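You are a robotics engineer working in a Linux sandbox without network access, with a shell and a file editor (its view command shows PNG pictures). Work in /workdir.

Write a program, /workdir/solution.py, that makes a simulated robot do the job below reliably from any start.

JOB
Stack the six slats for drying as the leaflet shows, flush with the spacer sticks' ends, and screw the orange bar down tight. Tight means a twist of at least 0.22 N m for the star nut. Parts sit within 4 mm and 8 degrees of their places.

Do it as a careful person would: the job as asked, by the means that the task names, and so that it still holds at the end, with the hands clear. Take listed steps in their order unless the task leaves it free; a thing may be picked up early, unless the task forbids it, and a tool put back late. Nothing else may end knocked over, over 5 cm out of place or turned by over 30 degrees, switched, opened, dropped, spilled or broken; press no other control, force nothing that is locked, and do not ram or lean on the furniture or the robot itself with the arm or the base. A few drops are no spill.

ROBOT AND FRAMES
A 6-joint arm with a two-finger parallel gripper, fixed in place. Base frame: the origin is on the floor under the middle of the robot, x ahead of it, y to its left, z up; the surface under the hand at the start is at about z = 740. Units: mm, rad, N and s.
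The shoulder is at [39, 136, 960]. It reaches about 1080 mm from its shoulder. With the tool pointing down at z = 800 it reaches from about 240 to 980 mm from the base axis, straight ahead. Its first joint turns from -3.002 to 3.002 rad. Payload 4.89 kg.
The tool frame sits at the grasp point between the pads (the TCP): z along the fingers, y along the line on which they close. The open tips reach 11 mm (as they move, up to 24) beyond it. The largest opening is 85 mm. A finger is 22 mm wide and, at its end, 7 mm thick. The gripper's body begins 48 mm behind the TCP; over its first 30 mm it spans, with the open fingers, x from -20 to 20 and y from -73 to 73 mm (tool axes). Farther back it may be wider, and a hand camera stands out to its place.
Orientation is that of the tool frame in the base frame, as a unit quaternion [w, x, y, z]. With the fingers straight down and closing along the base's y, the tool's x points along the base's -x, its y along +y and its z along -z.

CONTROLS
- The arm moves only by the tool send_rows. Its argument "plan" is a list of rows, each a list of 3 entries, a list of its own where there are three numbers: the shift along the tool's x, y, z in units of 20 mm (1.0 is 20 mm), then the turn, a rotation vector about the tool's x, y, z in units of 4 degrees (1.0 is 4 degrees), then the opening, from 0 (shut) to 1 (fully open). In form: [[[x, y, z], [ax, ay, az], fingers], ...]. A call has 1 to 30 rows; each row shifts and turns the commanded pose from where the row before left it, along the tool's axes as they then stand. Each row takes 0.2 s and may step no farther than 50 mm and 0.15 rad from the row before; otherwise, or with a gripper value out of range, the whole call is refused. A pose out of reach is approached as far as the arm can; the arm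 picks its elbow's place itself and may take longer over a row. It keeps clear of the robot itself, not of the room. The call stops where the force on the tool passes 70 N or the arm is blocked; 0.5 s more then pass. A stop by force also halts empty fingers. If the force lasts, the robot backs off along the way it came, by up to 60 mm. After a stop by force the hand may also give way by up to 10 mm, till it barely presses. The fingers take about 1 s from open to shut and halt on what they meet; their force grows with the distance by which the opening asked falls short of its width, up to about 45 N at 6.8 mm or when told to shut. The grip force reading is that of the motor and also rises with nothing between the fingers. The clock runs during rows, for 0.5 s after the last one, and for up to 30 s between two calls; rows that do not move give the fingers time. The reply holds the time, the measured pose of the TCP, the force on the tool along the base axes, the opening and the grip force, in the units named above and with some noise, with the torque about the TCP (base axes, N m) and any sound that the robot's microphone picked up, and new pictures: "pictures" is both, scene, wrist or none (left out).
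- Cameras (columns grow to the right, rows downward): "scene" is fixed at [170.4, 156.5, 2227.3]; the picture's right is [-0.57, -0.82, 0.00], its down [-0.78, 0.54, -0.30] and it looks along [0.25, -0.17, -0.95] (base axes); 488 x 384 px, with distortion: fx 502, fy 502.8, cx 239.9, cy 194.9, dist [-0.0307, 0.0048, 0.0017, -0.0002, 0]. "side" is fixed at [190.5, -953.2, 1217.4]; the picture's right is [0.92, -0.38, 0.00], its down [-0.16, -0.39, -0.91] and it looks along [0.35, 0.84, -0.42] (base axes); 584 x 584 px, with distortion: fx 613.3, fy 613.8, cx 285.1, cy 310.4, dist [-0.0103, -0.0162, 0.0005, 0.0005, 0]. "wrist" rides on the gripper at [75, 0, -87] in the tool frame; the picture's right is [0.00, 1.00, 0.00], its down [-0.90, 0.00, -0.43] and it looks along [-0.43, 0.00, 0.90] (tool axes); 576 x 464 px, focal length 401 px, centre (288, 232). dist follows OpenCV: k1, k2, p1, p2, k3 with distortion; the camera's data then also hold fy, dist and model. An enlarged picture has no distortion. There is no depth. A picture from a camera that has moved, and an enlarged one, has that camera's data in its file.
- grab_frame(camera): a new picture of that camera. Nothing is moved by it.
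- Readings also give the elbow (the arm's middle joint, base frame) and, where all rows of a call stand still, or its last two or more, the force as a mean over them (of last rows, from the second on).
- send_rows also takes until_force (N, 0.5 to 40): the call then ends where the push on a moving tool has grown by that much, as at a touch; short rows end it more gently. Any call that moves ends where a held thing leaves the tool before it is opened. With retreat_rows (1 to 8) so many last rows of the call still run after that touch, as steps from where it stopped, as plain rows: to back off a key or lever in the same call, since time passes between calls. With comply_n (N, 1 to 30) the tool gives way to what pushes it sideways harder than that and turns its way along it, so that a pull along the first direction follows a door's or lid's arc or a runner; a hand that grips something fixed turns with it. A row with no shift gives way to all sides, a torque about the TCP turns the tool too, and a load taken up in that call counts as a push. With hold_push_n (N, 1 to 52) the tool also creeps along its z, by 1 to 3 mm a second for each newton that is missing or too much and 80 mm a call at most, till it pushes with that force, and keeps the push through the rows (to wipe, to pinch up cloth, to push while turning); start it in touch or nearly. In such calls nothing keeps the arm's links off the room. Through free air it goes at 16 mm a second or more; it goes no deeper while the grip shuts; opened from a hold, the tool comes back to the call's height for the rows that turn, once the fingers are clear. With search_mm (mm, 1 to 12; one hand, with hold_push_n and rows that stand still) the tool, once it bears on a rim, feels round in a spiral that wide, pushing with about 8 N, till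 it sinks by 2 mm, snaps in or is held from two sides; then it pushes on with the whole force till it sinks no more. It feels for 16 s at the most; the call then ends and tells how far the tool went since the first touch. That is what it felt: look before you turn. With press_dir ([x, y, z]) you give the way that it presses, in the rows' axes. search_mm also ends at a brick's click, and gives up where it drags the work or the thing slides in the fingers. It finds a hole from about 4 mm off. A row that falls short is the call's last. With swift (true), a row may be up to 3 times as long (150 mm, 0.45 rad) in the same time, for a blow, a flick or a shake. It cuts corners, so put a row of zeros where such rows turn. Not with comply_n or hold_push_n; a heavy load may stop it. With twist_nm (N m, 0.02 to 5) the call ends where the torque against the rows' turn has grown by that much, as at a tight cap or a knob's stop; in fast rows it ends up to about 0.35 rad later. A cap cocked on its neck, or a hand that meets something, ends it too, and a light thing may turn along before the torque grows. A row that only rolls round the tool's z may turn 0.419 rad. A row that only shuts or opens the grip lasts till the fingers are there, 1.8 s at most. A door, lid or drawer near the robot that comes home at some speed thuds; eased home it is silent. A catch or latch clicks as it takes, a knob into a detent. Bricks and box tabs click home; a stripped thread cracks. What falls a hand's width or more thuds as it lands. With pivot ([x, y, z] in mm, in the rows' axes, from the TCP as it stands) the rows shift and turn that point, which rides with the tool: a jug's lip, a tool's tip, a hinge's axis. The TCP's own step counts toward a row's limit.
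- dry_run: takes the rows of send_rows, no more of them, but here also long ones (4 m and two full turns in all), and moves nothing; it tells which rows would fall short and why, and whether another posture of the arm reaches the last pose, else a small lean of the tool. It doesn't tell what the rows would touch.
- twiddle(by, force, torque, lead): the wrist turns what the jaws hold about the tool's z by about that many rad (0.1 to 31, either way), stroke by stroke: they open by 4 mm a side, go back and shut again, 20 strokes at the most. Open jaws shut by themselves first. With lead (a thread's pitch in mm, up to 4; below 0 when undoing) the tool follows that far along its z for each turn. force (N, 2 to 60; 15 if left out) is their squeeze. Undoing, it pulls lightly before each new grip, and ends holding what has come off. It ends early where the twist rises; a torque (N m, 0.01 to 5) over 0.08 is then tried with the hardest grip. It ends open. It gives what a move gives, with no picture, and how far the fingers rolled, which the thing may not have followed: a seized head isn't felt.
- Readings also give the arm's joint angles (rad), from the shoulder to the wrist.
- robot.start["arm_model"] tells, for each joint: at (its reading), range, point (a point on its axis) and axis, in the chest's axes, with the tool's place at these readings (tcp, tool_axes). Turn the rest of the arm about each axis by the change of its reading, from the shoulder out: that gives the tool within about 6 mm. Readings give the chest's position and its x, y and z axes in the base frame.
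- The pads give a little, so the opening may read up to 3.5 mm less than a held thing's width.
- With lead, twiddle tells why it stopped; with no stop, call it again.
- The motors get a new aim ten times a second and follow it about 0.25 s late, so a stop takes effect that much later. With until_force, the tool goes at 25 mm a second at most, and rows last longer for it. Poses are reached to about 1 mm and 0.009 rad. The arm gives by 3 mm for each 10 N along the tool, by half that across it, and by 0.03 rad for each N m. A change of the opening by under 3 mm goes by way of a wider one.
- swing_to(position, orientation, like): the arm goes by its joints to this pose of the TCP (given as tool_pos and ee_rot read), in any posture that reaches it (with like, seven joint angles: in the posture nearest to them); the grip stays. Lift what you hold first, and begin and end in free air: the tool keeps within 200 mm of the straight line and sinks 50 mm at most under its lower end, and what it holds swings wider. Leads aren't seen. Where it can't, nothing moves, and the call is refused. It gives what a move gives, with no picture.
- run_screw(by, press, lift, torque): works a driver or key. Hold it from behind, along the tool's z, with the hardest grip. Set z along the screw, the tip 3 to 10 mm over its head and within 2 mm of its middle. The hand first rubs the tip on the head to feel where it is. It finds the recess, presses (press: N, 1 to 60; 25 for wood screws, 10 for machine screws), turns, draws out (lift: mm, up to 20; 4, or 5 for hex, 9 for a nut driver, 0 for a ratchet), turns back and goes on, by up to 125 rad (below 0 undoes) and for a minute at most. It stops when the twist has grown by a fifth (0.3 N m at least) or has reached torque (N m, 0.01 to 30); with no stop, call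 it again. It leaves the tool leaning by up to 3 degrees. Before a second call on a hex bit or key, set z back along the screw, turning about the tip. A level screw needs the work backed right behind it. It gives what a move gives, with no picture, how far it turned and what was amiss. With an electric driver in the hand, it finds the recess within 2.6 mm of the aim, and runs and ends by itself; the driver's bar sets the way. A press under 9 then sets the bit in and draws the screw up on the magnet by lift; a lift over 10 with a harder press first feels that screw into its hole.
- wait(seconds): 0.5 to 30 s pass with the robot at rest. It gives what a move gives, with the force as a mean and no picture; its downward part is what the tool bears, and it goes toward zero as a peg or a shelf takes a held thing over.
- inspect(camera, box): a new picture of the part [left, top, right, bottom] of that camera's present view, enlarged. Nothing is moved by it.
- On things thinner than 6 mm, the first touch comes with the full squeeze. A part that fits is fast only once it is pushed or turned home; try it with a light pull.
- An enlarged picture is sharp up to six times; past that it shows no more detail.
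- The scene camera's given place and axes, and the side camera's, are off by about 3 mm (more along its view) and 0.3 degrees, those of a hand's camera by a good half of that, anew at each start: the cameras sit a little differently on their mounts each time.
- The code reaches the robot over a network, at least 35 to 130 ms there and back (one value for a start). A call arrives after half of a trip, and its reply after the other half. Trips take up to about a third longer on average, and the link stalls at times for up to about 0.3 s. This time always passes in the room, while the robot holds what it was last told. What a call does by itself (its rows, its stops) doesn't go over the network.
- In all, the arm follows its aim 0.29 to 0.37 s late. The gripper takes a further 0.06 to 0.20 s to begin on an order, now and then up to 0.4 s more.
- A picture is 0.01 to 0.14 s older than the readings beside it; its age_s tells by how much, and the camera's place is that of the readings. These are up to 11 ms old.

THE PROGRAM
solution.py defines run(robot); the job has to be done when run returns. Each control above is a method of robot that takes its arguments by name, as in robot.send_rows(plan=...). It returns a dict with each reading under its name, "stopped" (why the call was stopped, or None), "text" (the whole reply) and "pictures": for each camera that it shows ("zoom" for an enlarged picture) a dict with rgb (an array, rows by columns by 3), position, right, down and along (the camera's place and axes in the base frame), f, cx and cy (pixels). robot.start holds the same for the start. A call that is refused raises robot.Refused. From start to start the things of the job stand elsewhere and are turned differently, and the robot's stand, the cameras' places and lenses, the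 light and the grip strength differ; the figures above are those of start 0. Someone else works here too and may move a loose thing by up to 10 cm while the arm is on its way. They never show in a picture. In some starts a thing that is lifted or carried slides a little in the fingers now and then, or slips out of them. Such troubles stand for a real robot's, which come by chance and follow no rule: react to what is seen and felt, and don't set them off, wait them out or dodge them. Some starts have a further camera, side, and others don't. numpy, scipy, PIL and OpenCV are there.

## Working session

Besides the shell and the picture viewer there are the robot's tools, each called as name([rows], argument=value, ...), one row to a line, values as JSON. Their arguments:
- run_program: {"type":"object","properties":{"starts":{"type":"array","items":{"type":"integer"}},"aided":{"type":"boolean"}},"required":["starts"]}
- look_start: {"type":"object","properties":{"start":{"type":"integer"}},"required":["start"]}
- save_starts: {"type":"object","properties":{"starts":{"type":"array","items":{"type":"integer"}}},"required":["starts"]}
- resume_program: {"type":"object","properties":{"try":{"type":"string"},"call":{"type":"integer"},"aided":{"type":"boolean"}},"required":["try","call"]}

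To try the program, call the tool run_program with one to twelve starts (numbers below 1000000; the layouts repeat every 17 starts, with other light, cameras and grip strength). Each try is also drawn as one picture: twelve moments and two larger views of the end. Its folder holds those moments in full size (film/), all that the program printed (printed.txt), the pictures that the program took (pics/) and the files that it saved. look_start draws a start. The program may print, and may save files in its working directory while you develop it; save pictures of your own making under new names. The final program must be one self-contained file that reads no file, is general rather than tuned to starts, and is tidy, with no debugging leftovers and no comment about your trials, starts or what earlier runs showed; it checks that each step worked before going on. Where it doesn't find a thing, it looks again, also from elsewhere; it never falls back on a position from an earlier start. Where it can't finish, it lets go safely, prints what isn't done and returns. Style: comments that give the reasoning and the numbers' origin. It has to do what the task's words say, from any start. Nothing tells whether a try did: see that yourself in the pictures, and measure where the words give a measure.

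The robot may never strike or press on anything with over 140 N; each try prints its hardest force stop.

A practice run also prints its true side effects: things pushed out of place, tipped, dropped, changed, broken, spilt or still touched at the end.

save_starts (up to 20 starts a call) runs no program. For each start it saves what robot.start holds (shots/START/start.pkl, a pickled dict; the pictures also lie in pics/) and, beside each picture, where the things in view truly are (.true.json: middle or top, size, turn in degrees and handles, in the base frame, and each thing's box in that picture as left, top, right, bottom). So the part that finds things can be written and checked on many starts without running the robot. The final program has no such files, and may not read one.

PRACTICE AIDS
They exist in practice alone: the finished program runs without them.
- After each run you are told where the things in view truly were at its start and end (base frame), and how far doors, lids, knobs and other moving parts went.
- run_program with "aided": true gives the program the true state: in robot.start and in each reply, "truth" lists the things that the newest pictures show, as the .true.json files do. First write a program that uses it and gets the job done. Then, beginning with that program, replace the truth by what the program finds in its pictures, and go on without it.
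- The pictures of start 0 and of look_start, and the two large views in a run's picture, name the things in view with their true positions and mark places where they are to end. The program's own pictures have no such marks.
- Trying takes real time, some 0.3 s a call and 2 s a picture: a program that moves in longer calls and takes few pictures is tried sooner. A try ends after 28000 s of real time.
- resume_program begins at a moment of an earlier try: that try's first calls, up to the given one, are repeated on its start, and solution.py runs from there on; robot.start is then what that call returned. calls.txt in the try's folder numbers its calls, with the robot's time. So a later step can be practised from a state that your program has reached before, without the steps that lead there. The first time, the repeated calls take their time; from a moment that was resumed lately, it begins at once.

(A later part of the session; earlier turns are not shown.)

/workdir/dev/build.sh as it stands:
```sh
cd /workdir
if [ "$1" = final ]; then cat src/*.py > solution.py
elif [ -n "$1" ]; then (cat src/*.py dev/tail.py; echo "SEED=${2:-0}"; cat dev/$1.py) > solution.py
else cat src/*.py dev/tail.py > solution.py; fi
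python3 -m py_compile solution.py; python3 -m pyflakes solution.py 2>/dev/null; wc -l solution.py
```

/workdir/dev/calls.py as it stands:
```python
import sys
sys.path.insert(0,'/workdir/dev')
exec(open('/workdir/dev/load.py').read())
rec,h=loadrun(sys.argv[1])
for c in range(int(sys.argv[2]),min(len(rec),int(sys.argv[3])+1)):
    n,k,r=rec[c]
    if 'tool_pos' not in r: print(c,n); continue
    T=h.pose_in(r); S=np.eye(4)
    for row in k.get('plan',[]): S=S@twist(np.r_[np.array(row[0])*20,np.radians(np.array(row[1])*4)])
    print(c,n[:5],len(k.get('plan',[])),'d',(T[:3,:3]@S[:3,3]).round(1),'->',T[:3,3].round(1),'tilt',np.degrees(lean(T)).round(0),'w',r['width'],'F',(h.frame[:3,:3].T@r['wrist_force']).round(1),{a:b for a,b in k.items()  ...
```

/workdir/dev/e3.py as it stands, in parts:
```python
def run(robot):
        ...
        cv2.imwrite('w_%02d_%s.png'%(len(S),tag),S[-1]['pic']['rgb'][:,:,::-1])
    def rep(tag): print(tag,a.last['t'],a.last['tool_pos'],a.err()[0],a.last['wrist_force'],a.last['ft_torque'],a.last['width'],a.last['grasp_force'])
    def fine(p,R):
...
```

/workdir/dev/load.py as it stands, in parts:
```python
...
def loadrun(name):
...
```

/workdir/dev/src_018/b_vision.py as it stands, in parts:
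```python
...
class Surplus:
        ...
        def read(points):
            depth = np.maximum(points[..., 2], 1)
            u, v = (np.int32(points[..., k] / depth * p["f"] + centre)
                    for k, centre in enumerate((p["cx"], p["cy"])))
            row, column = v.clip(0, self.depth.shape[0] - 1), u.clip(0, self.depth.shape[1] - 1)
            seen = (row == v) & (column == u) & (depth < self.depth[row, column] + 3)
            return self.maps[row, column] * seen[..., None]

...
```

run_program(starts=[2,10], aided=true)

```text
start 2: the program ran to its end; ended at 1859 s after 657 calls; force stops 0; side effects: none; picture: runs/019_start2/film.png
truly, at the start (base frame, mm): fresh sawn slat middle [757.0, -13.0, 747.0], turned -52.0 degrees; fresh sawn slat middle [459.0, -324.0, 747.0], turned -42.0 degrees; spacer stick middle [971.0, -134.0, 747.0], turned -146.0 degrees; spacer stick middle [608.0, -566.0, 747.0], turned -43.0 degrees; fresh sawn slat middle [815.0, 43.0, 747.0], turned -45.0 degrees; fresh sawn slat middle [418.0, -393.0, 747.0], turned -45.0 degrees; spacer stick middle [843.0, -265.0, 747.0], turned 29.0 degrees; spacer stick middle [626.0, -527.0, 747.0], turned 136.0 degrees; fresh sawn slat middle [865.0, 145.0, 747.0], turned 152.0 degrees; fresh sawn slat middle [390.0, -577.0, 747.0], turned -22.0 degrees; press bar middle [596.0, -101.0, 746.0], turned -127.0 degrees; star nut middle [735.0, -344.0, 751.0], turned 137.0 degrees; star nut middle [557.0, -318.0, 751.0], turned 77.0 degrees
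truly, at the end (base frame, mm): fresh sawn slat middle [654.0, -209.0, 771.0], turned 45.0 degrees; fresh sawn slat middle [711.0, -265.0, 829.0], turned 45.0 degrees; spacer stick middle [742.0, -177.0, 786.0], turned -45.0 degrees; spacer stick middle [743.0, -178.0, 815.0], turned -45.0 degrees; fresh sawn slat middle [654.0, -209.0, 800.0], turned 45.0 degrees; fresh sawn slat middle [654.0, -209.0, 829.0], turned -136.0 degrees; spacer stick middle [622.0, -297.0, 786.0], turned -45.0 degrees; spacer stick middle [622.0, -297.0, 814.0], turned 135.0 degrees; fresh sawn slat middle [711.0, -265.0, 771.0], turned -135.0 degrees; fresh sawn slat middle [711.0, -265.0, 800.0], turned 45.0 degrees; press bar middle [682.0, -238.0, 842.0], turned -135.0 degrees; star nut middle [742.0, -177.0, 860.0], turned 8.0 degrees; star nut middle [622.0, -297.0, 859.0], turned 78.0 degrees
truly, parts that move: workshop door lever turns from 0 (shut) to 40 (open) degrees: -0 at the start, -0 to -0 on the way, -0 at the end; brown mailer left inner wall turns from 90 (shut) to 0 (open) degrees: 0 at the start, 0 to 0 on the way, 0 at the end; brown mailer left wall top turns from 90 (shut) to 0 (open) degrees: 0 at the start, 0 to 0 on the way, 0 at the end; brown mailer left outer wall turns from 90 (shut) to 0 (open) degrees: 0 at the start, 0 to 0 on the way, 0 at the end; brown mailer left front ear turns from 90 (shut) to 0 (open) degrees: -0 at the start, -0 to -0 on the way, -0 at the end; brown mailer left back ear turns from 90 (shut) to 0 (open) degrees: 0 at the start, 0 to 0 on the way, 0 at the end
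Trying again: stopped in row 3: the held thing left the tool.
Trying again: stopped in row 3: the held thing left the tool.
Trying again: stopped in row 15: the held thing left the tool.
Done: the slats are stacked and both star nuts are tight.

start 10: the program ran to its end; ended at 1912 s after 696 calls; force stops 0; side effects: none; picture: runs/019_start10/film.png
truly, at the start (base frame, mm): fresh sawn slat middle [381.0, 623.0, 747.0], turned 47.0 degrees; fresh sawn slat middle [661.0, 311.0, 747.0], turned 42.0 degrees; spacer stick middle [443.0, 820.0, 747.0], turned -46.0 degrees; spacer stick middle [844.0, 446.0, 747.0], turned -52.0 degrees; fresh sawn slat middle [305.0, 668.0, 747.0], turned 39.0 degrees; fresh sawn slat middle [728.0, 235.0, 747.0], turned -132.0 degrees; spacer stick middle [519.0, 893.0, 747.0], turned -179.0 degrees; spacer stick middle [988.0, 335.0, 747.0], turned -121.0 degrees; fresh sawn slat middle [215.0, 757.0, 747.0], turned 40.0 degrees; fresh sawn slat middle [829.0, 111.0, 747.0], turned 95.0 degrees; press bar middle [470.0, 421.0, 746.0], turned -45.0 degrees; star nut middle [378.0, 514.0, 751.0], turned 41.0 degrees; star nut middle [611.0, 361.0, 751.0], turned 69.0 degrees; workshop door lever middle [-94.0, 573.0, 1021.0], turned to -0.0 degrees (shut 0.0, open 40.0); workshop door middle [-298.0, 369.0, 999.0], turned to 0.0 degrees (shut 0.0, open 100.0)
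truly, at the end (base frame, mm): fresh sawn slat middle [563.0, 512.0, 800.0], turned -45.0 degrees; fresh sawn slat middle [619.0, 569.0, 771.0], turned -45.0 degrees; spacer stick middle [530.0, 601.0, 786.0], turned 44.0 degrees; spacer stick middle [650.0, 482.0, 786.0], turned -135.0 degrees; fresh sawn slat middle [561.0, 512.0, 771.0], turned -45.0 degrees; fresh sawn slat middle [619.0, 569.0, 800.0], turned 135.0 degrees; spacer stick middle [650.0, 481.0, 814.0], turned -135.0 degrees; spacer stick middle [531.0, 601.0, 815.0], turned -135.0 degrees; fresh sawn slat middle [562.0, 512.0, 829.0], turned -45.0 degrees; fresh sawn slat middle [619.0, 569.0, 829.0], turned -45.0 degrees; press bar middle [590.0, 541.0, 842.0], turned -45.0 degrees; star nut middle [530.0, 601.0, 859.0], turned -38.0 degrees; star nut middle [651.0, 481.0, 859.0], turned 114.0 degrees
truly, parts that move: workshop door lever turns from 0 (shut) to 40 (open) degrees: -0 at the start, -0 to -0 on the way, -0 at the end; workshop door turns from 0 (shut) to 100 (open) degrees: 0 at the start, 0 to 0 on the way, 0 at the end; brown mailer left inner wall turns from 90 (shut) to 0 (open) degrees: 0 at the start, 0 to 0 on the way, 0 at the end; brown mailer left wall top turns from 90 (shut) to 0 (open) degrees: 0 at the start, 0 to 0 on the way, 0 at the end; brown mailer left outer wall turns from 90 (shut) to 0 (open) degrees: 0 at the start, 0 to 0 on the way, 0 at the end; brown mailer left front ear turns from 90 (shut) to 0 (open) degrees: -0 at the start, -0 to -0 on the way, -0 at the end; brown mailer left lid wing turns from 90 (shut) to 0 (open) degrees: 0 at the start, 0 to 0 on the way, 0 at the end
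Trying again: the slat is not where it was.
Trying again: stopped in row 18: the held thing left the tool.
Trying again: the arm fell short of its aim.
Done: the slats are stacked and both star nuts are tight.
```

```bash
cd /workdir; for s in 2 10; do grep -v "feel\| held\| seen\|twiddle" runs/019_start$s/log.txt | cut -c1-330; done
```

```text
[64] frame (682.1,-236.9,0.0|[  -0.    -0.  -135.2]) mount (-0.5,-1.2,-1.5|[-0.  -0.1 -0. ]) grey -0.08
[64] loose slat(-399,-141,740;0.85) slat(-211,-106,740;0.90) slat(447,35,740;0.80) slat(-291,-105,740;0.82) slat(220,-96,740;0.75) slat(297,-76,740;0.79) bar(-35,-157,740;0.92) stick(286,181,740;0.95) stick(-277,131,740;0.80) stick(245,166,740;0.96) stick(-94,133,740;0.82) nut(38,113,740;0.87) nut(146,-31,740;0.86)
[81] PLAN slat (-210.7,-106.2,740.0|[-0.   0.  83.4]) (array([ 3.5, 29.8]), 60)
[123]   round [-207.8  -76.6  775.4] 4
[156] loose slat(-399,-141,740;0.97) slat(-208,-78,740;0.97) slat(447,35,740;0.80) slat(-291,-105,740;0.95) slat(220,-96,740;0.81) slat(297,-77,740;0.85) bar(-35,-157,740;0.98) stick(286,181,740;0.95) stick(-277,131,740;0.89) stick(245,166,740;0.97) stick(-93,133,740;0.93) nut(39,113,740;0.95) nut(146,-31,740;0.93)
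[175] TOOK slat (-398.8,-141.9,740.0|[ -0.    0.  106.9]) cost -5 plain True w 49.8 F 27.8 call 63
[207]   let go (-0.2,39.9,763.9|[   0.3   -0.1 -179.9])
[228] TOOK slat (-207.8,-77.8,740.0|[-0.   0.  83.1]) cost -5 plain True w 49.8 F 28.0 call 89
[258]   let go (0.4,-40.1,764.3|[ -0.4  -0.  179.6])
[264] PLAN spacer stick (-93.2,133.2,740.0|[  0.   -0.  164.4]) (array([-34.9, -19.6]), 60)
[282] DRAG spacer stick (-128.1,113.6,740.0|[  0.   -0.  164.4]) [-34.9 -19.6] 60 call 110
[308]   round [-128.1  113.6  747. ] 4
[342] loose slat(447,35,740;0.84) slat(-291,-105,740;0.97) slat(220,-95,740;0.81) slat(297,-76,740;0.88) bar(-35,-157,740;0.97) stick(286,181,740;0.95) stick(-277,131,740;0.95) stick(245,166,740;0.96) stick(-129,113,740;0.94) nut(38,113,740;0.92) nut(146,-31,740;0.94)
[366] TOOK spacer stick (-276.8,131.1,740.0|[ -0.   -0.  169.2]) cost -5 plain True w 21.8 F 27.8 call 144
[407]   let go (-84.8,0.2,784.5|[ -0.4  -0.2 -90.1])
[430] TOOK spacer stick (-128.8,113.0,740.0|[ -0.   -0.  164.6]) cost -5 plain True w 22.0 F 27.7 call 173
[472]   let go (84.3,-0.6,780.1|[-0.4  0.6 89.6])
[494] TOOK slat (446.5,35.4,740.0|[ -0.    0.  112.9]) cost -5 plain True w 49.9 F 27.3 call 202
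[525]   let go (-0.9,39.6,793.3|[ -0.    0.3 179.7])
[547] TOOK slat (-291.0,-105.3,740.0|[ 0.  0. 90.]) cost -5 plain True w 49.9 F 27.2 call 230
[577]   let go (0.5,-39.8,793.1|[ -0.1   0.2 179.9])
[598] TOOK spacer stick (284.8,181.1,740.0|[-0.  0. 92.]) cost -3 plain True w 21.9 F 27.5 call 256
[639]   let go (-85.2,0.3,809.3|[-0.4  0.1 89.8])
[661] TOOK spacer stick (244.4,166.5,740.0|[-0.  0. 91.]) cost -5 plain True w 21.9 F 27.2 call 285
[693]   let go (84.9,-0.1,808.4|[-0.1  0.3 89.9])
[713] TOOK slat (220.0,-95.9,740.0|[-0.   0.  92.5]) cost -5 plain True w 50.0 F 28.1 call 310
[743]   let go (0.6,39.9,822.5|[  0.1  -0.  179.9])
[763] TOOK slat (297.0,-75.9,740.0|[-0.   0.  90.1]) cost -5 plain True w 49.8 F 26.8 call 337
[793]   let go (-0.0,-40.5,821.9|[ -0.3   0.1 179.7])
[800] PLAN press bar (-35.0,-156.9,740.0|[0.  0.  8.2]) (array([-58.1,  14.8]), 60)
[845]   round [ -94.  -142.9  772.7] 4
[878] loose nut(38,113,740;0.88) nut(146,-31,740;0.92) bar(-53,-152,740;0.97)
[901] TOOK press bar (-53.6,-151.6,740.0|[ 0.  -0.   5.1]) cost 25 plain False w 26.1 F 27.8 call 393
[929]   round [-198.8 -175.5  910. ] 4
[962] loose nut(38,113,740;0.85) nut(146,-31,740;0.95) bar(-95,-117,740;0.90)
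[995]   round [  0. -40. 822.] 4
[995] REOPEN slat 822.0 (0.9,-29.7,822.0|[ 0.   0.  -0.4])
[1022] TOOK slat (0.7,-29.1,822.0|[ 0.   0.  -0.5]) cost -5 plain True w 50.6 F 27.7 call 444
[1051]   let go (-0.6,-40.2,822.0|[  0.1   0.  179.6])
[1078]   round [  0.7 -29.1 829.5] 4
[1111] loose nut(39,113,740;0.94) nut(146,-31,740;0.96) bar(-95,-116,740;0.95)
[1127] TOOK press bar (-95.5,-117.0,740.0|[  0.   -0.  160.3]) cost 15 plain True w 28.4 F 27.8 call 489
[1172]   let go (0.1,1.0,838.6|[  0.4   0.1 179.9])
[1190]   TOP 0.1 F [-0.9 -0.5  0.1]
[1200]   TOP 0.4 F [-0.1 -0.4 -0.5]
[1201] PLAN star nut (38.5,113.1,740.0|[ 0.   0.  32.5]) (array([42.1, 26.9]), 0)
[1229] DRAG star nut (80.7,140.0,740.0|[ 0.   0.  32.5]) [42.1 26.9] 0 call 526
[1255]   round [ 80.7 140.  751. ] 4
[1288] loose nut(146,-31,740;0.91) nut(32,111,740;0.82)
[1315] TOOK star nut (32.0,111.6,740.0|[-0.  -0.  31.8]) cost 49 plain False w 36.2 F 28.0 call 558
[1327]   let go (180.5,120.5,740.1|[-0.1 -0.2 31.8])
[1346] TOOK star nut (181.0,119.6,740.0|[ 0.  -0.  32.8]) cost -5 plain True w 32.6 F 27.8 call 571
[1367]   let go (-84.7,-1.8,858.1|[ -0.   -0.  -60.3])
[1562] TOOK star nut (146.5,-30.3,740.0|[ 0.   0.  32.2]) cost 60 plain False w 36.4 F 27.4 call 597
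[1573]   let go (210.5,-29.5,739.9|[-0.  -0.  32.5])
[1590] TOOK star nut (209.1,-29.8,740.0|[-0.   0.  31.5]) cost -5 plain True w 32.7 F 27.5 call 611
[1613]   let go (85.0,0.1,856.0|[  0.3  -0.3 120.2])
[1822]   TOP 0.2 F [-0.6 -0.1 -0.1]
[1822] NUT ok
[1854]   TOP -0.5 F [-0.4 -0.1 -0.2]
[1854] NUT ok
[1859] END
[1859] FINAL n 13 xy,z,yaw [1.2 1.  0.8]
[63] frame (590.8,540.5,0.0|[  0.    0.  -45.1]) mount (-0.5,0.9,-0.2|[0.1 0.1 0.1]) grey -0.09
[63] loose slat(473,-135,740;0.93) slat(-419,-113,740;0.84) slat(212,-113,740;0.90) slat(-292,-112,740;0.80) slat(314,-119,740;0.83) slat(-206,-90,740;0.84) bar(-0,-170,740;0.88) stick(-302,93,740;0.91) stick(247,112,740;0.93) stick(-299,198,740;0.90) stick(427,136,740;0.93) nut(141,-112,740;0.90) nut(-131,-169,740;0.90)
[80] PLAN slat (-206.4,-90.4,740.0|[-0.   0.  91.8]) (array([  1.3, -40. ]), 60)
[99] DRAG slat (-205.1,-130.4,740.0|[-0.   0.  91.8]) [  1.3 -40. ] 60 call 31
[122]   round [-205.1 -130.4  747.5] 4
[135]   drift (4.0,-2.3,-2.9|[-0.2 -0.2  0.4])
[154] loose slat(473,-135,740;0.93) slat(-418,-112,740;0.80) slat(212,-113,740;0.84) slat(-292,-112,740;0.93) slat(314,-119,740;0.87) slat(-207,-127,740;0.93) bar(0,-170,740;0.88) stick(-302,93,740;0.89) stick(247,112,740;0.95) stick(-299,198,740;0.90) stick(427,136,740;0.88) nut(141,-112,740;0.93) nut(-131,-169,740;0.93)
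[192]   round [ 473.1 -134.9  747.5] 4
[192] SETBACK in take the slat is not where it was call 66 (472.9,-105.3,940.7|[127.8 126.6  -0.3])
[217]   round [ 472.9 -105.3  940.7] 4
[223]   drift (-4.4,1.4,-0.8|[ 0.4 -0.2  0.3])
[251] loose slat(-418,-113,740;0.88) slat(213,-113,740;0.91) slat(-292,-113,740;0.94) slat(314,-119,740;0.87) slat(-207,-127,740;0.91) bar(0,-170,740;0.96) stick(-302,93,740;0.93) stick(247,112,740;0.95) stick(-299,198,740;0.96) stick(427,137,740;0.88) nut(141,-112,740;0.95) nut(-131,-169,740;0.93) slat(494,-40,740;0.94)
[274] TOOK slat (212.4,-112.8,740.0|[-0.   0.  86.8]) cost -5 plain True w 49.9 F 26.0 call 99
[308]   let go (0.4,40.3,764.4|[-0.   0.1 -0. ])
[329] TOOK slat (-292.3,-112.6,740.0|[-0.   0.  83.9]) cost -5 plain True w 50.4 F 25.4 call 128
[363]   let go (-2.6,-40.2,763.9|[-0.1 -0.1 -0.2])
[368] PLAN spacer stick (246.9,112.2,740.0|[  0.   -0.  173.2]) (array([-39.7,   4.7]), 60)
[391] DRAG spacer stick (207.2,116.9,740.0|[  0.   -0.  173.2]) [-39.7   4.7] 60 call 154
[417]   round [207.2 116.9 747. ] 4
[435]   drift (4.6,0.0,-1.0|[-0.1  0.1  0.4])
[450] loose slat(-418,-113,740;0.97) slat(314,-119,740;0.87) slat(-206,-127,740;0.86) bar(-0,-170,740;0.91) stick(-302,93,740;0.97) stick(207,117,740;0.98) stick(-299,198,740;0.95) stick(427,136,740;0.95) nut(141,-112,740;0.94) nut(-131,-169,740;0.93) slat(495,-40,740;0.98)
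[467] TOOK spacer stick (-301.7,93.2,740.0|[ 0.   0.  -1.3]) cost -5 plain True w 21.8 F 25.4 call 186
[515]   let go (-85.6,-0.4,784.6|[ 0.1  0.1 89.7])
[536] TOOK spacer stick (206.7,117.3,740.0|[  0.   -0.  173.3]) cost -5 plain True w 22.0 F 25.6 call 217
[577]   let go (84.3,0.2,779.2|[-0.2  0.  89.9])
[597] TOOK slat (313.5,-119.5,740.0|[ 0.  -0.  92.9]) cost -5 plain True w 49.9 F 25.2 call 246
[629]   let go (-1.0,39.9,793.0|[ 0.1  0.1 -0.1])
[649] TOOK slat (-206.7,-127.3,740.0|[-0.   0.  91.8]) cost -5 plain True w 50.0 F 25.5 call 274
[681]   let go (0.7,-39.4,793.2|[-0.1  0.3 -0. ])
[701] TOOK spacer stick (426.5,136.1,740.0|[ -0.    0.  103.8]) cost 43 plain False w 22.0 F 26.1 call 301
[712]   let go (360.4,-0.1,739.8|[  0.2  -0.2 103.6])
[732] TOOK spacer stick (360.4,0.3,740.0|[ -0.    0.  103.5]) cost -5 plain True w 21.7 F 25.5 call 315
[772]   let go (-85.1,0.5,808.2|[ 0.1  0.1 89.9])
[796] TOOK spacer stick (-300.3,197.5,740.0|[ 0.   0.  45.8]) cost 74 plain False w 21.8 F 25.6 call 342
[807]   let go (-270.2,30.3,740.6|[ 0.1  0.1 80.6])
[828] TOOK spacer stick (-269.7,30.8,740.0|[-0.   0.  80.5]) cost -5 plain True w 21.9 F 25.6 call 356
[864]   let go (84.5,0.5,808.1|[-0.2  0.  89.9])
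[886] TOOK slat (494.6,-39.9,740.0|[ -0.   -0.  131.5]) cost -5 plain True w 50.1 F 25.5 call 384
[918]   round [242.7   1.  908.8] 4
[951] loose slat(-418,-113,740;0.92) bar(-0,-170,740;0.95) nut(141,-112,740;0.93) nut(-131,-169,740;0.94) slat(352,-17,740;0.92)
[981] TOOK slat (351.5,-16.7,740.0|[-0.   0.  91.5]) cost -5 plain True w 50.3 F 25.3 call 427
[1012]   let go (-0.6,39.5,822.3|[-0.2  0.1 -0.4])
[1036] SETBACK in take the arm fell short of its aim call 458 (-414.4,-91.6,778.7|[ 117.8 -128.7   -9. ])
[1043]   drift (0.3,-1.1,9.2|[0.3 0.2 0.1])
[1058]   round [-414.4  -91.6  778.7] 4
[1075]   drift (0.1,-1.3,3.6|[-0.1  0.1  0.2])
[1082]   drift (0.3,1.2,-3.7|[0.  0.3 0.1])
[1090] loose bar(-0,-170,740;0.97) nut(141,-112,740;0.93) nut(-131,-169,740;0.95) slat(-441,-111,740;0.84)
[1118] DRAG slat (-401.1,-113.7,740.0|[ 0.   0.  85.5]) [39.9 -3.1] 60 call 487
[1141]   round [-401.1 -113.7  747.5] 4
[1158]   drift (3.7,0.5,2.2|[-0.4 -0.   0.1])
[1174] loose bar(-0,-170,740;0.95) nut(141,-112,740;0.93) nut(-131,-169,740;0.92) slat(-404,-114,740;0.94)
[1181]   drift (-3.9,1.5,0.3|[-0.1 -0.   0.3])
[1192] TOOK slat (-404.1,-113.9,740.0|[-0.   0.  85.5]) cost -5 plain True w 50.1 F 25.6 call 518
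[1217]   let go (-0.5,-39.5,822.2|[ 0.  -0.1 -0.1])
[1222] PLAN press bar (-0.0,-170.0,740.0|[0.  0.  0.1]) None
[1239] TOOK press bar (0.0,-169.6,740.0|[0. 0. 0.]) cost 25 plain False w 25.8 F 26.1 call 541
[1253]   let go (-240.5,-149.0,741.1|[ 0.1 -0.4 89.5])
[1270] TOOK press bar (-239.5,-148.5,740.0|[ 0.  -0.  89.3]) cost -5 plain True w 27.9 F 25.2 call 554
[1313]   let go (-0.8,0.3,836.8|[ 0.1  0.2 -0.1])
[1330]   TOP 0.2 F [-0.1 -0.3  0.6]
[1340]   TOP 0.2 F [-0.   0.8  0.4]
[1340] PLAN star nut (-131.2,-169.4,740.0|[ 0.   0.  26.7]) (array([-44.7, -22.5]), 0)
[1364] DRAG star nut (-175.8,-191.9,740.0|[ 0.   0.  26.7]) [-44.7 -22.5] 0 call 592
[1384]   round [-175.8 -191.9  751. ] 4
[1416] loose nut(142,-112,740;0.94) nut(-175,-192,740;0.92)
[1434] TOOK star nut (-174.7,-191.8,740.0|[ 0.   0.  26.4]) cost -5 plain True w 32.7 F 25.5 call 625
[1452]   let go (-85.1,0.0,856.1|[ 0.   0.2 59.8])
[1645] TOOK star nut (141.4,-112.0,740.0|[ 0.  -0.  53.6]) cost -5 plain True w 32.8 F 26.0 call 649
[1666]   let go (85.0,0.1,855.8|[ -0.2   0.1 119.9])
[1874]   TOP -0.3 F [-0.2 -0.5 -0.2]
[1874] NUT ok
[1907]   TOP -0.2 F [-0.2 -0.4 -0.5]
[1907] NUT ok
[1912] END
[1912] FINAL n 13 xy,z,yaw [1.9 1.  0.9]
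```

```bash
cd /workdir; python3 dev/calls.py 019_start2 352 360;  python3 dev/calls.py 019_start2 386 397; python3 dev/calls.py 019_start10 448 460; python3 - <<'E'
exec(open('/workdir/dev/load.py').read())
rec,h=loadrun('019_start2')
for c in range(392,397): print(c,rec[c][2]['ft_torque'],rec[c][2]['text'][-300:].replace('\n',' | '))
E
```

```text
352 send_ 3 d [0. 0. 0.] -> [  0.8 -39.9 846.1] tilt 0.0 w 57.4 F [-0.4  0.3  0.7]  
353 send_ 4 d [-0.1  0.1 64. ] -> [  1.2 -39.9 910.1] tilt 0.0 w 57.4 F [ 0.1 -0.1  0.2]  
354 send_ 4 d [47.9 40.4 52. ] -> [ 48.6  -0.2 962.4] tilt 0.0 w 85.2 F [0.4 0.4 0.5]  
355 send_ 1 d [0. 0. 0.] -> [ 48.2  -0.3 962.2] tilt 0.0 w 85.2 F [0.7 0.1 0.4] {'pictures': 'wrist'} 
356 send_ 1 d [0. 0. 0.] -> [ 48.3  -0.2 962.2] tilt 0.0 w 85.2 F [-0.   0.3  0.1]  
357 send_ 16 d [-167.3   61.6 -171. ] -> [ -36.1 -157.7  791.4] tilt 0.0 w 60.6 F [-0.4  0.9  0.4]  
358 send_ 19 d [  0.3   0.  -28. ] -> [ -35.4 -157.   770.7] tilt 0.0 w 60.6 F [-0.   0.4  0.3] {'until_force': 3.0} stopped in row 16: the force on the tool changed by as much 
359 send_ 4 d [ 0.   0.  -3.5] -> [ -35.4 -157.   770.5] tilt 0.0 w 60.6 F [ 0.5 -1.2  7. ]  
360 send_ 15 d [-58.1  15.   -0.4] -> [ -92.7 -142.7  770.2] tilt 0.0 w 61.7 F [ 3.9 -3.   8.7]  
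386 send_ 28 d [ 148.   206.9 -234.9] -> [-140.8 -127.3  827.8] tilt 0.0 w 35.8 F [-0.4 -0.4  0.3]  
387 send_ 1 d [0. 0. 0.] -> [-140.7 -127.1  827.5] tilt 0.0 w 35.8 F [-0.6 -0.1  0.1] {'pictures': 'wrist'} 
388 send_ 3 d [ -0.3  -1.2 -32.7] -> [-140.7 -129.   793.9] tilt 0.0 w 35.8 F [ 1.2  0.1 -0.2]  
389 send_ 1 d [0. 0. 0.] -> [-140.6 -129.   794.1] tilt 0.0 w 35.8 F [-0.1  0.2  0.2]  
390 send_ 12 d [ -0.   -0.1 -28. ] -> [-139.9 -128.8  767. ] tilt 0.0 w 35.8 F [-0.1  0.8 -0.2] {'until_force': 6.0} 
391 send_ 1 d [0. 0. 0.] -> [-139.9 -128.8  767. ] tilt 0.0 w 35.8 F [ 0.6 -0.9 -0.1]  
392 send_ 1 d [-0.5 -0.3 -0.5] -> [-140.5 -129.6  766.3] tilt 0.0 w 35.8 F [-0.5 -0.1 -0.8]  
393 send_ 3 d [0. 0. 0.] -> [-140.7 -129.6  766.3] tilt 0.0 w 26.1 F [-0.2  0.4  0.2]  
394 send_ 23 d [ -36.  -162.3   36.2] -> [-200.  -177.   909.9] tilt 0.0 w 0.0 F [-0.6 -0.  -0.2]  stopped in row 15: the held thing left the tool; the command
395 send_ 3 d [0. 0. 0.] -> [-198.7 -175.6  910. ] tilt 0.0 w 0.0 F [-0.4  1.3  0.2]  
396 send_ 3 d [0. 0. 0.] -> [-198.7 -175.6  910. ] tilt 0.0 w 0.0 F [-0.4  0.7 -0.3]  
397 send_ 1 d [0. 0. 0.] -> [-198.7 -175.6  910.1] tilt 0.0 w 0.0 F [ 0.3  0.  -0.1]  
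448 send_ 17 d [  41.1 -371.3 -144.1] -> [-415.3  -92.   827.2] tilt 8.0 w 56.2 F [-1.5  0.5 -0.3]  
449 send_ 1 d [0. 0. 0.] -> [-415.1  -91.9  827.4] tilt 8.0 w 56.2 F [ 0.3  0.7 -0.3] {'pictures': 'wrist'} 
450 send_ 2 d [ -0.1  -0.6 -31.8] -> [-416.1  -92.   795.7] tilt 8.0 w 56.2 F [ 0.8 -0.6  0. ]  
451 send_ 1 d [0. 0. 0.] -> [-415.8  -92.   795.6] tilt 8.0 w 56.2 F [-0.8  0.3  0.1]  
452 send_ 1 d [ 0.7 -0.9  0.4] -> [-414.8  -92.8  795.7] tilt 8.0 w 56.2 F [ 0.7 -0.6  0.3]  
453 send_ 1 d [ 0.1 -0.4  0.4] -> [-414.1  -92.9  796. ] tilt 8.0 w 56.2 F [-0.1 -0.1  1. ]  
454 send_ 1 d [-0.3 -0.4  0.2] -> [-414.2  -92.8  797. ] tilt 8.0 w 56.2 F [ 0.1 -0.4 -0.7]  
455 send_ 12 d [ -0.2  -0.6 -28.4] -> [-414.3  -93.1  769.4] tilt 8.0 w 56.2 F [ 0.3 -1.3 -0.8] {'until_force': 6.0} 
456 send_ 1 d [0. 0. 0.] -> [-414.3  -93.1  769.5] tilt 8.0 w 56.2 F [-0.   0.6 -0.4]  
457 send_ 3 d [0. 0. 0.] -> [-414.3  -91.8  778.7] tilt 8.0 w 0.0 F [ 2.5 -2.1 18.2]  
458 send_ 3 d [0. 0. 0.] -> [-414.3  -91.8  778.7] tilt 8.0 w 0.0 F [ 2.4 -2.3 17.7]  
459 send_ 7 d [ -0.1   0.4 131.3] -> [-412.9  -90.7  900.4] tilt 8.0 w 0.0 F [-0.   0.1 -0.5]  
460 send_ 14 d [  5.5 -54.8  38.2] -> [-354.7  -92.8  930.8] tilt 0.0 w 84.9 F [-0.3  0.3 -0.1]  
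392 [0.03, 0.01, 0.0] e: [0.03, 0.01, 0.0] | width: 35.8 | grasp_force: 0.1 | joint angles: [-0.286, 0.646, 0.0, 1.761, 2.403, 1.571, 0.415] | elbow: [307.1, -67.0, 1300.4] | joints allow a turn about the tool's z of: [2.618, -3.491] | chest position: [-0.2, 0.0, 960.1] | chest axes: [[1.0, 0.0, 0.0], [0.0, 1.0, 0.0], [0.0, 0.0, 1.0]]
393 [0.03, 0.11, 0.07]  [0.03, 0.11, 0.07] | width: 26.1 | grasp_force: 27.8 | joint angles: [-0.286, 0.646, 0.0, 1.761, 2.403, 1.569, 0.415] | elbow: [307.1, -67.0, 1300.4] | joints allow a turn about the tool's z of: [2.618, -3.491] | chest position: [-0.2, 0.0, 960.1] | chest axes: [[1.0, 0.0, 0.0], [0.0, 1.0, 0.0], [0.0, 0.0, 1.0]]
394 [0.0, 0.02, -0.03] 0.133] | elbow: [242.2, -20.5, 1343.1] | joints allow a turn about the tool's z of: [3.142, -2.793] | chest position: [-0.2, 0.3, 960.1] | chest axes: [[1.0, 0.0003, 0.0], [-0.0003, 1.0, -0.0002], [0.0, 0.0002, 1.0]] | stopped in row 15: the held thing left the tool; the commanded pose is now the measured one
395 [-0.02, -0.03, 0.01] [-0.02, -0.03, 0.01] | width: 0.0 | grasp_force: 22.4 | joint angles: [-0.166, 0.45, 0.0, 1.627, 2.068, 1.574, -0.126] | elbow: [243.9, -24.4, 1342.7] | joints allow a turn about the tool's z of: [3.142, -2.793] | chest position: [-0.2, 0.0, 960.1] | chest axes: [[1.0, 0.0, 0.0], [0.0, 1.0, 0.0], [0.0, 0.0, 1.0]]
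396 [0.0, -0.02, -0.01]  [0.0, -0.02, -0.01] | width: 0.0 | grasp_force: 22.3 | joint angles: [-0.166, 0.45, 0.0, 1.627, 2.068, 1.574, -0.126] | elbow: [243.9, -24.4, 1342.7] | joints allow a turn about the tool's z of: [3.142, -2.793] | chest position: [-0.2, 0.0, 960.1] | chest axes: [[1.0, 0.0, 0.0], [0.0, 1.0, 0.0], [0.0, 0.0, 1.0]]
```

```bash
cd /workdir; sh dev/build.sh stress 2
```

```text
1956 solution.py
```

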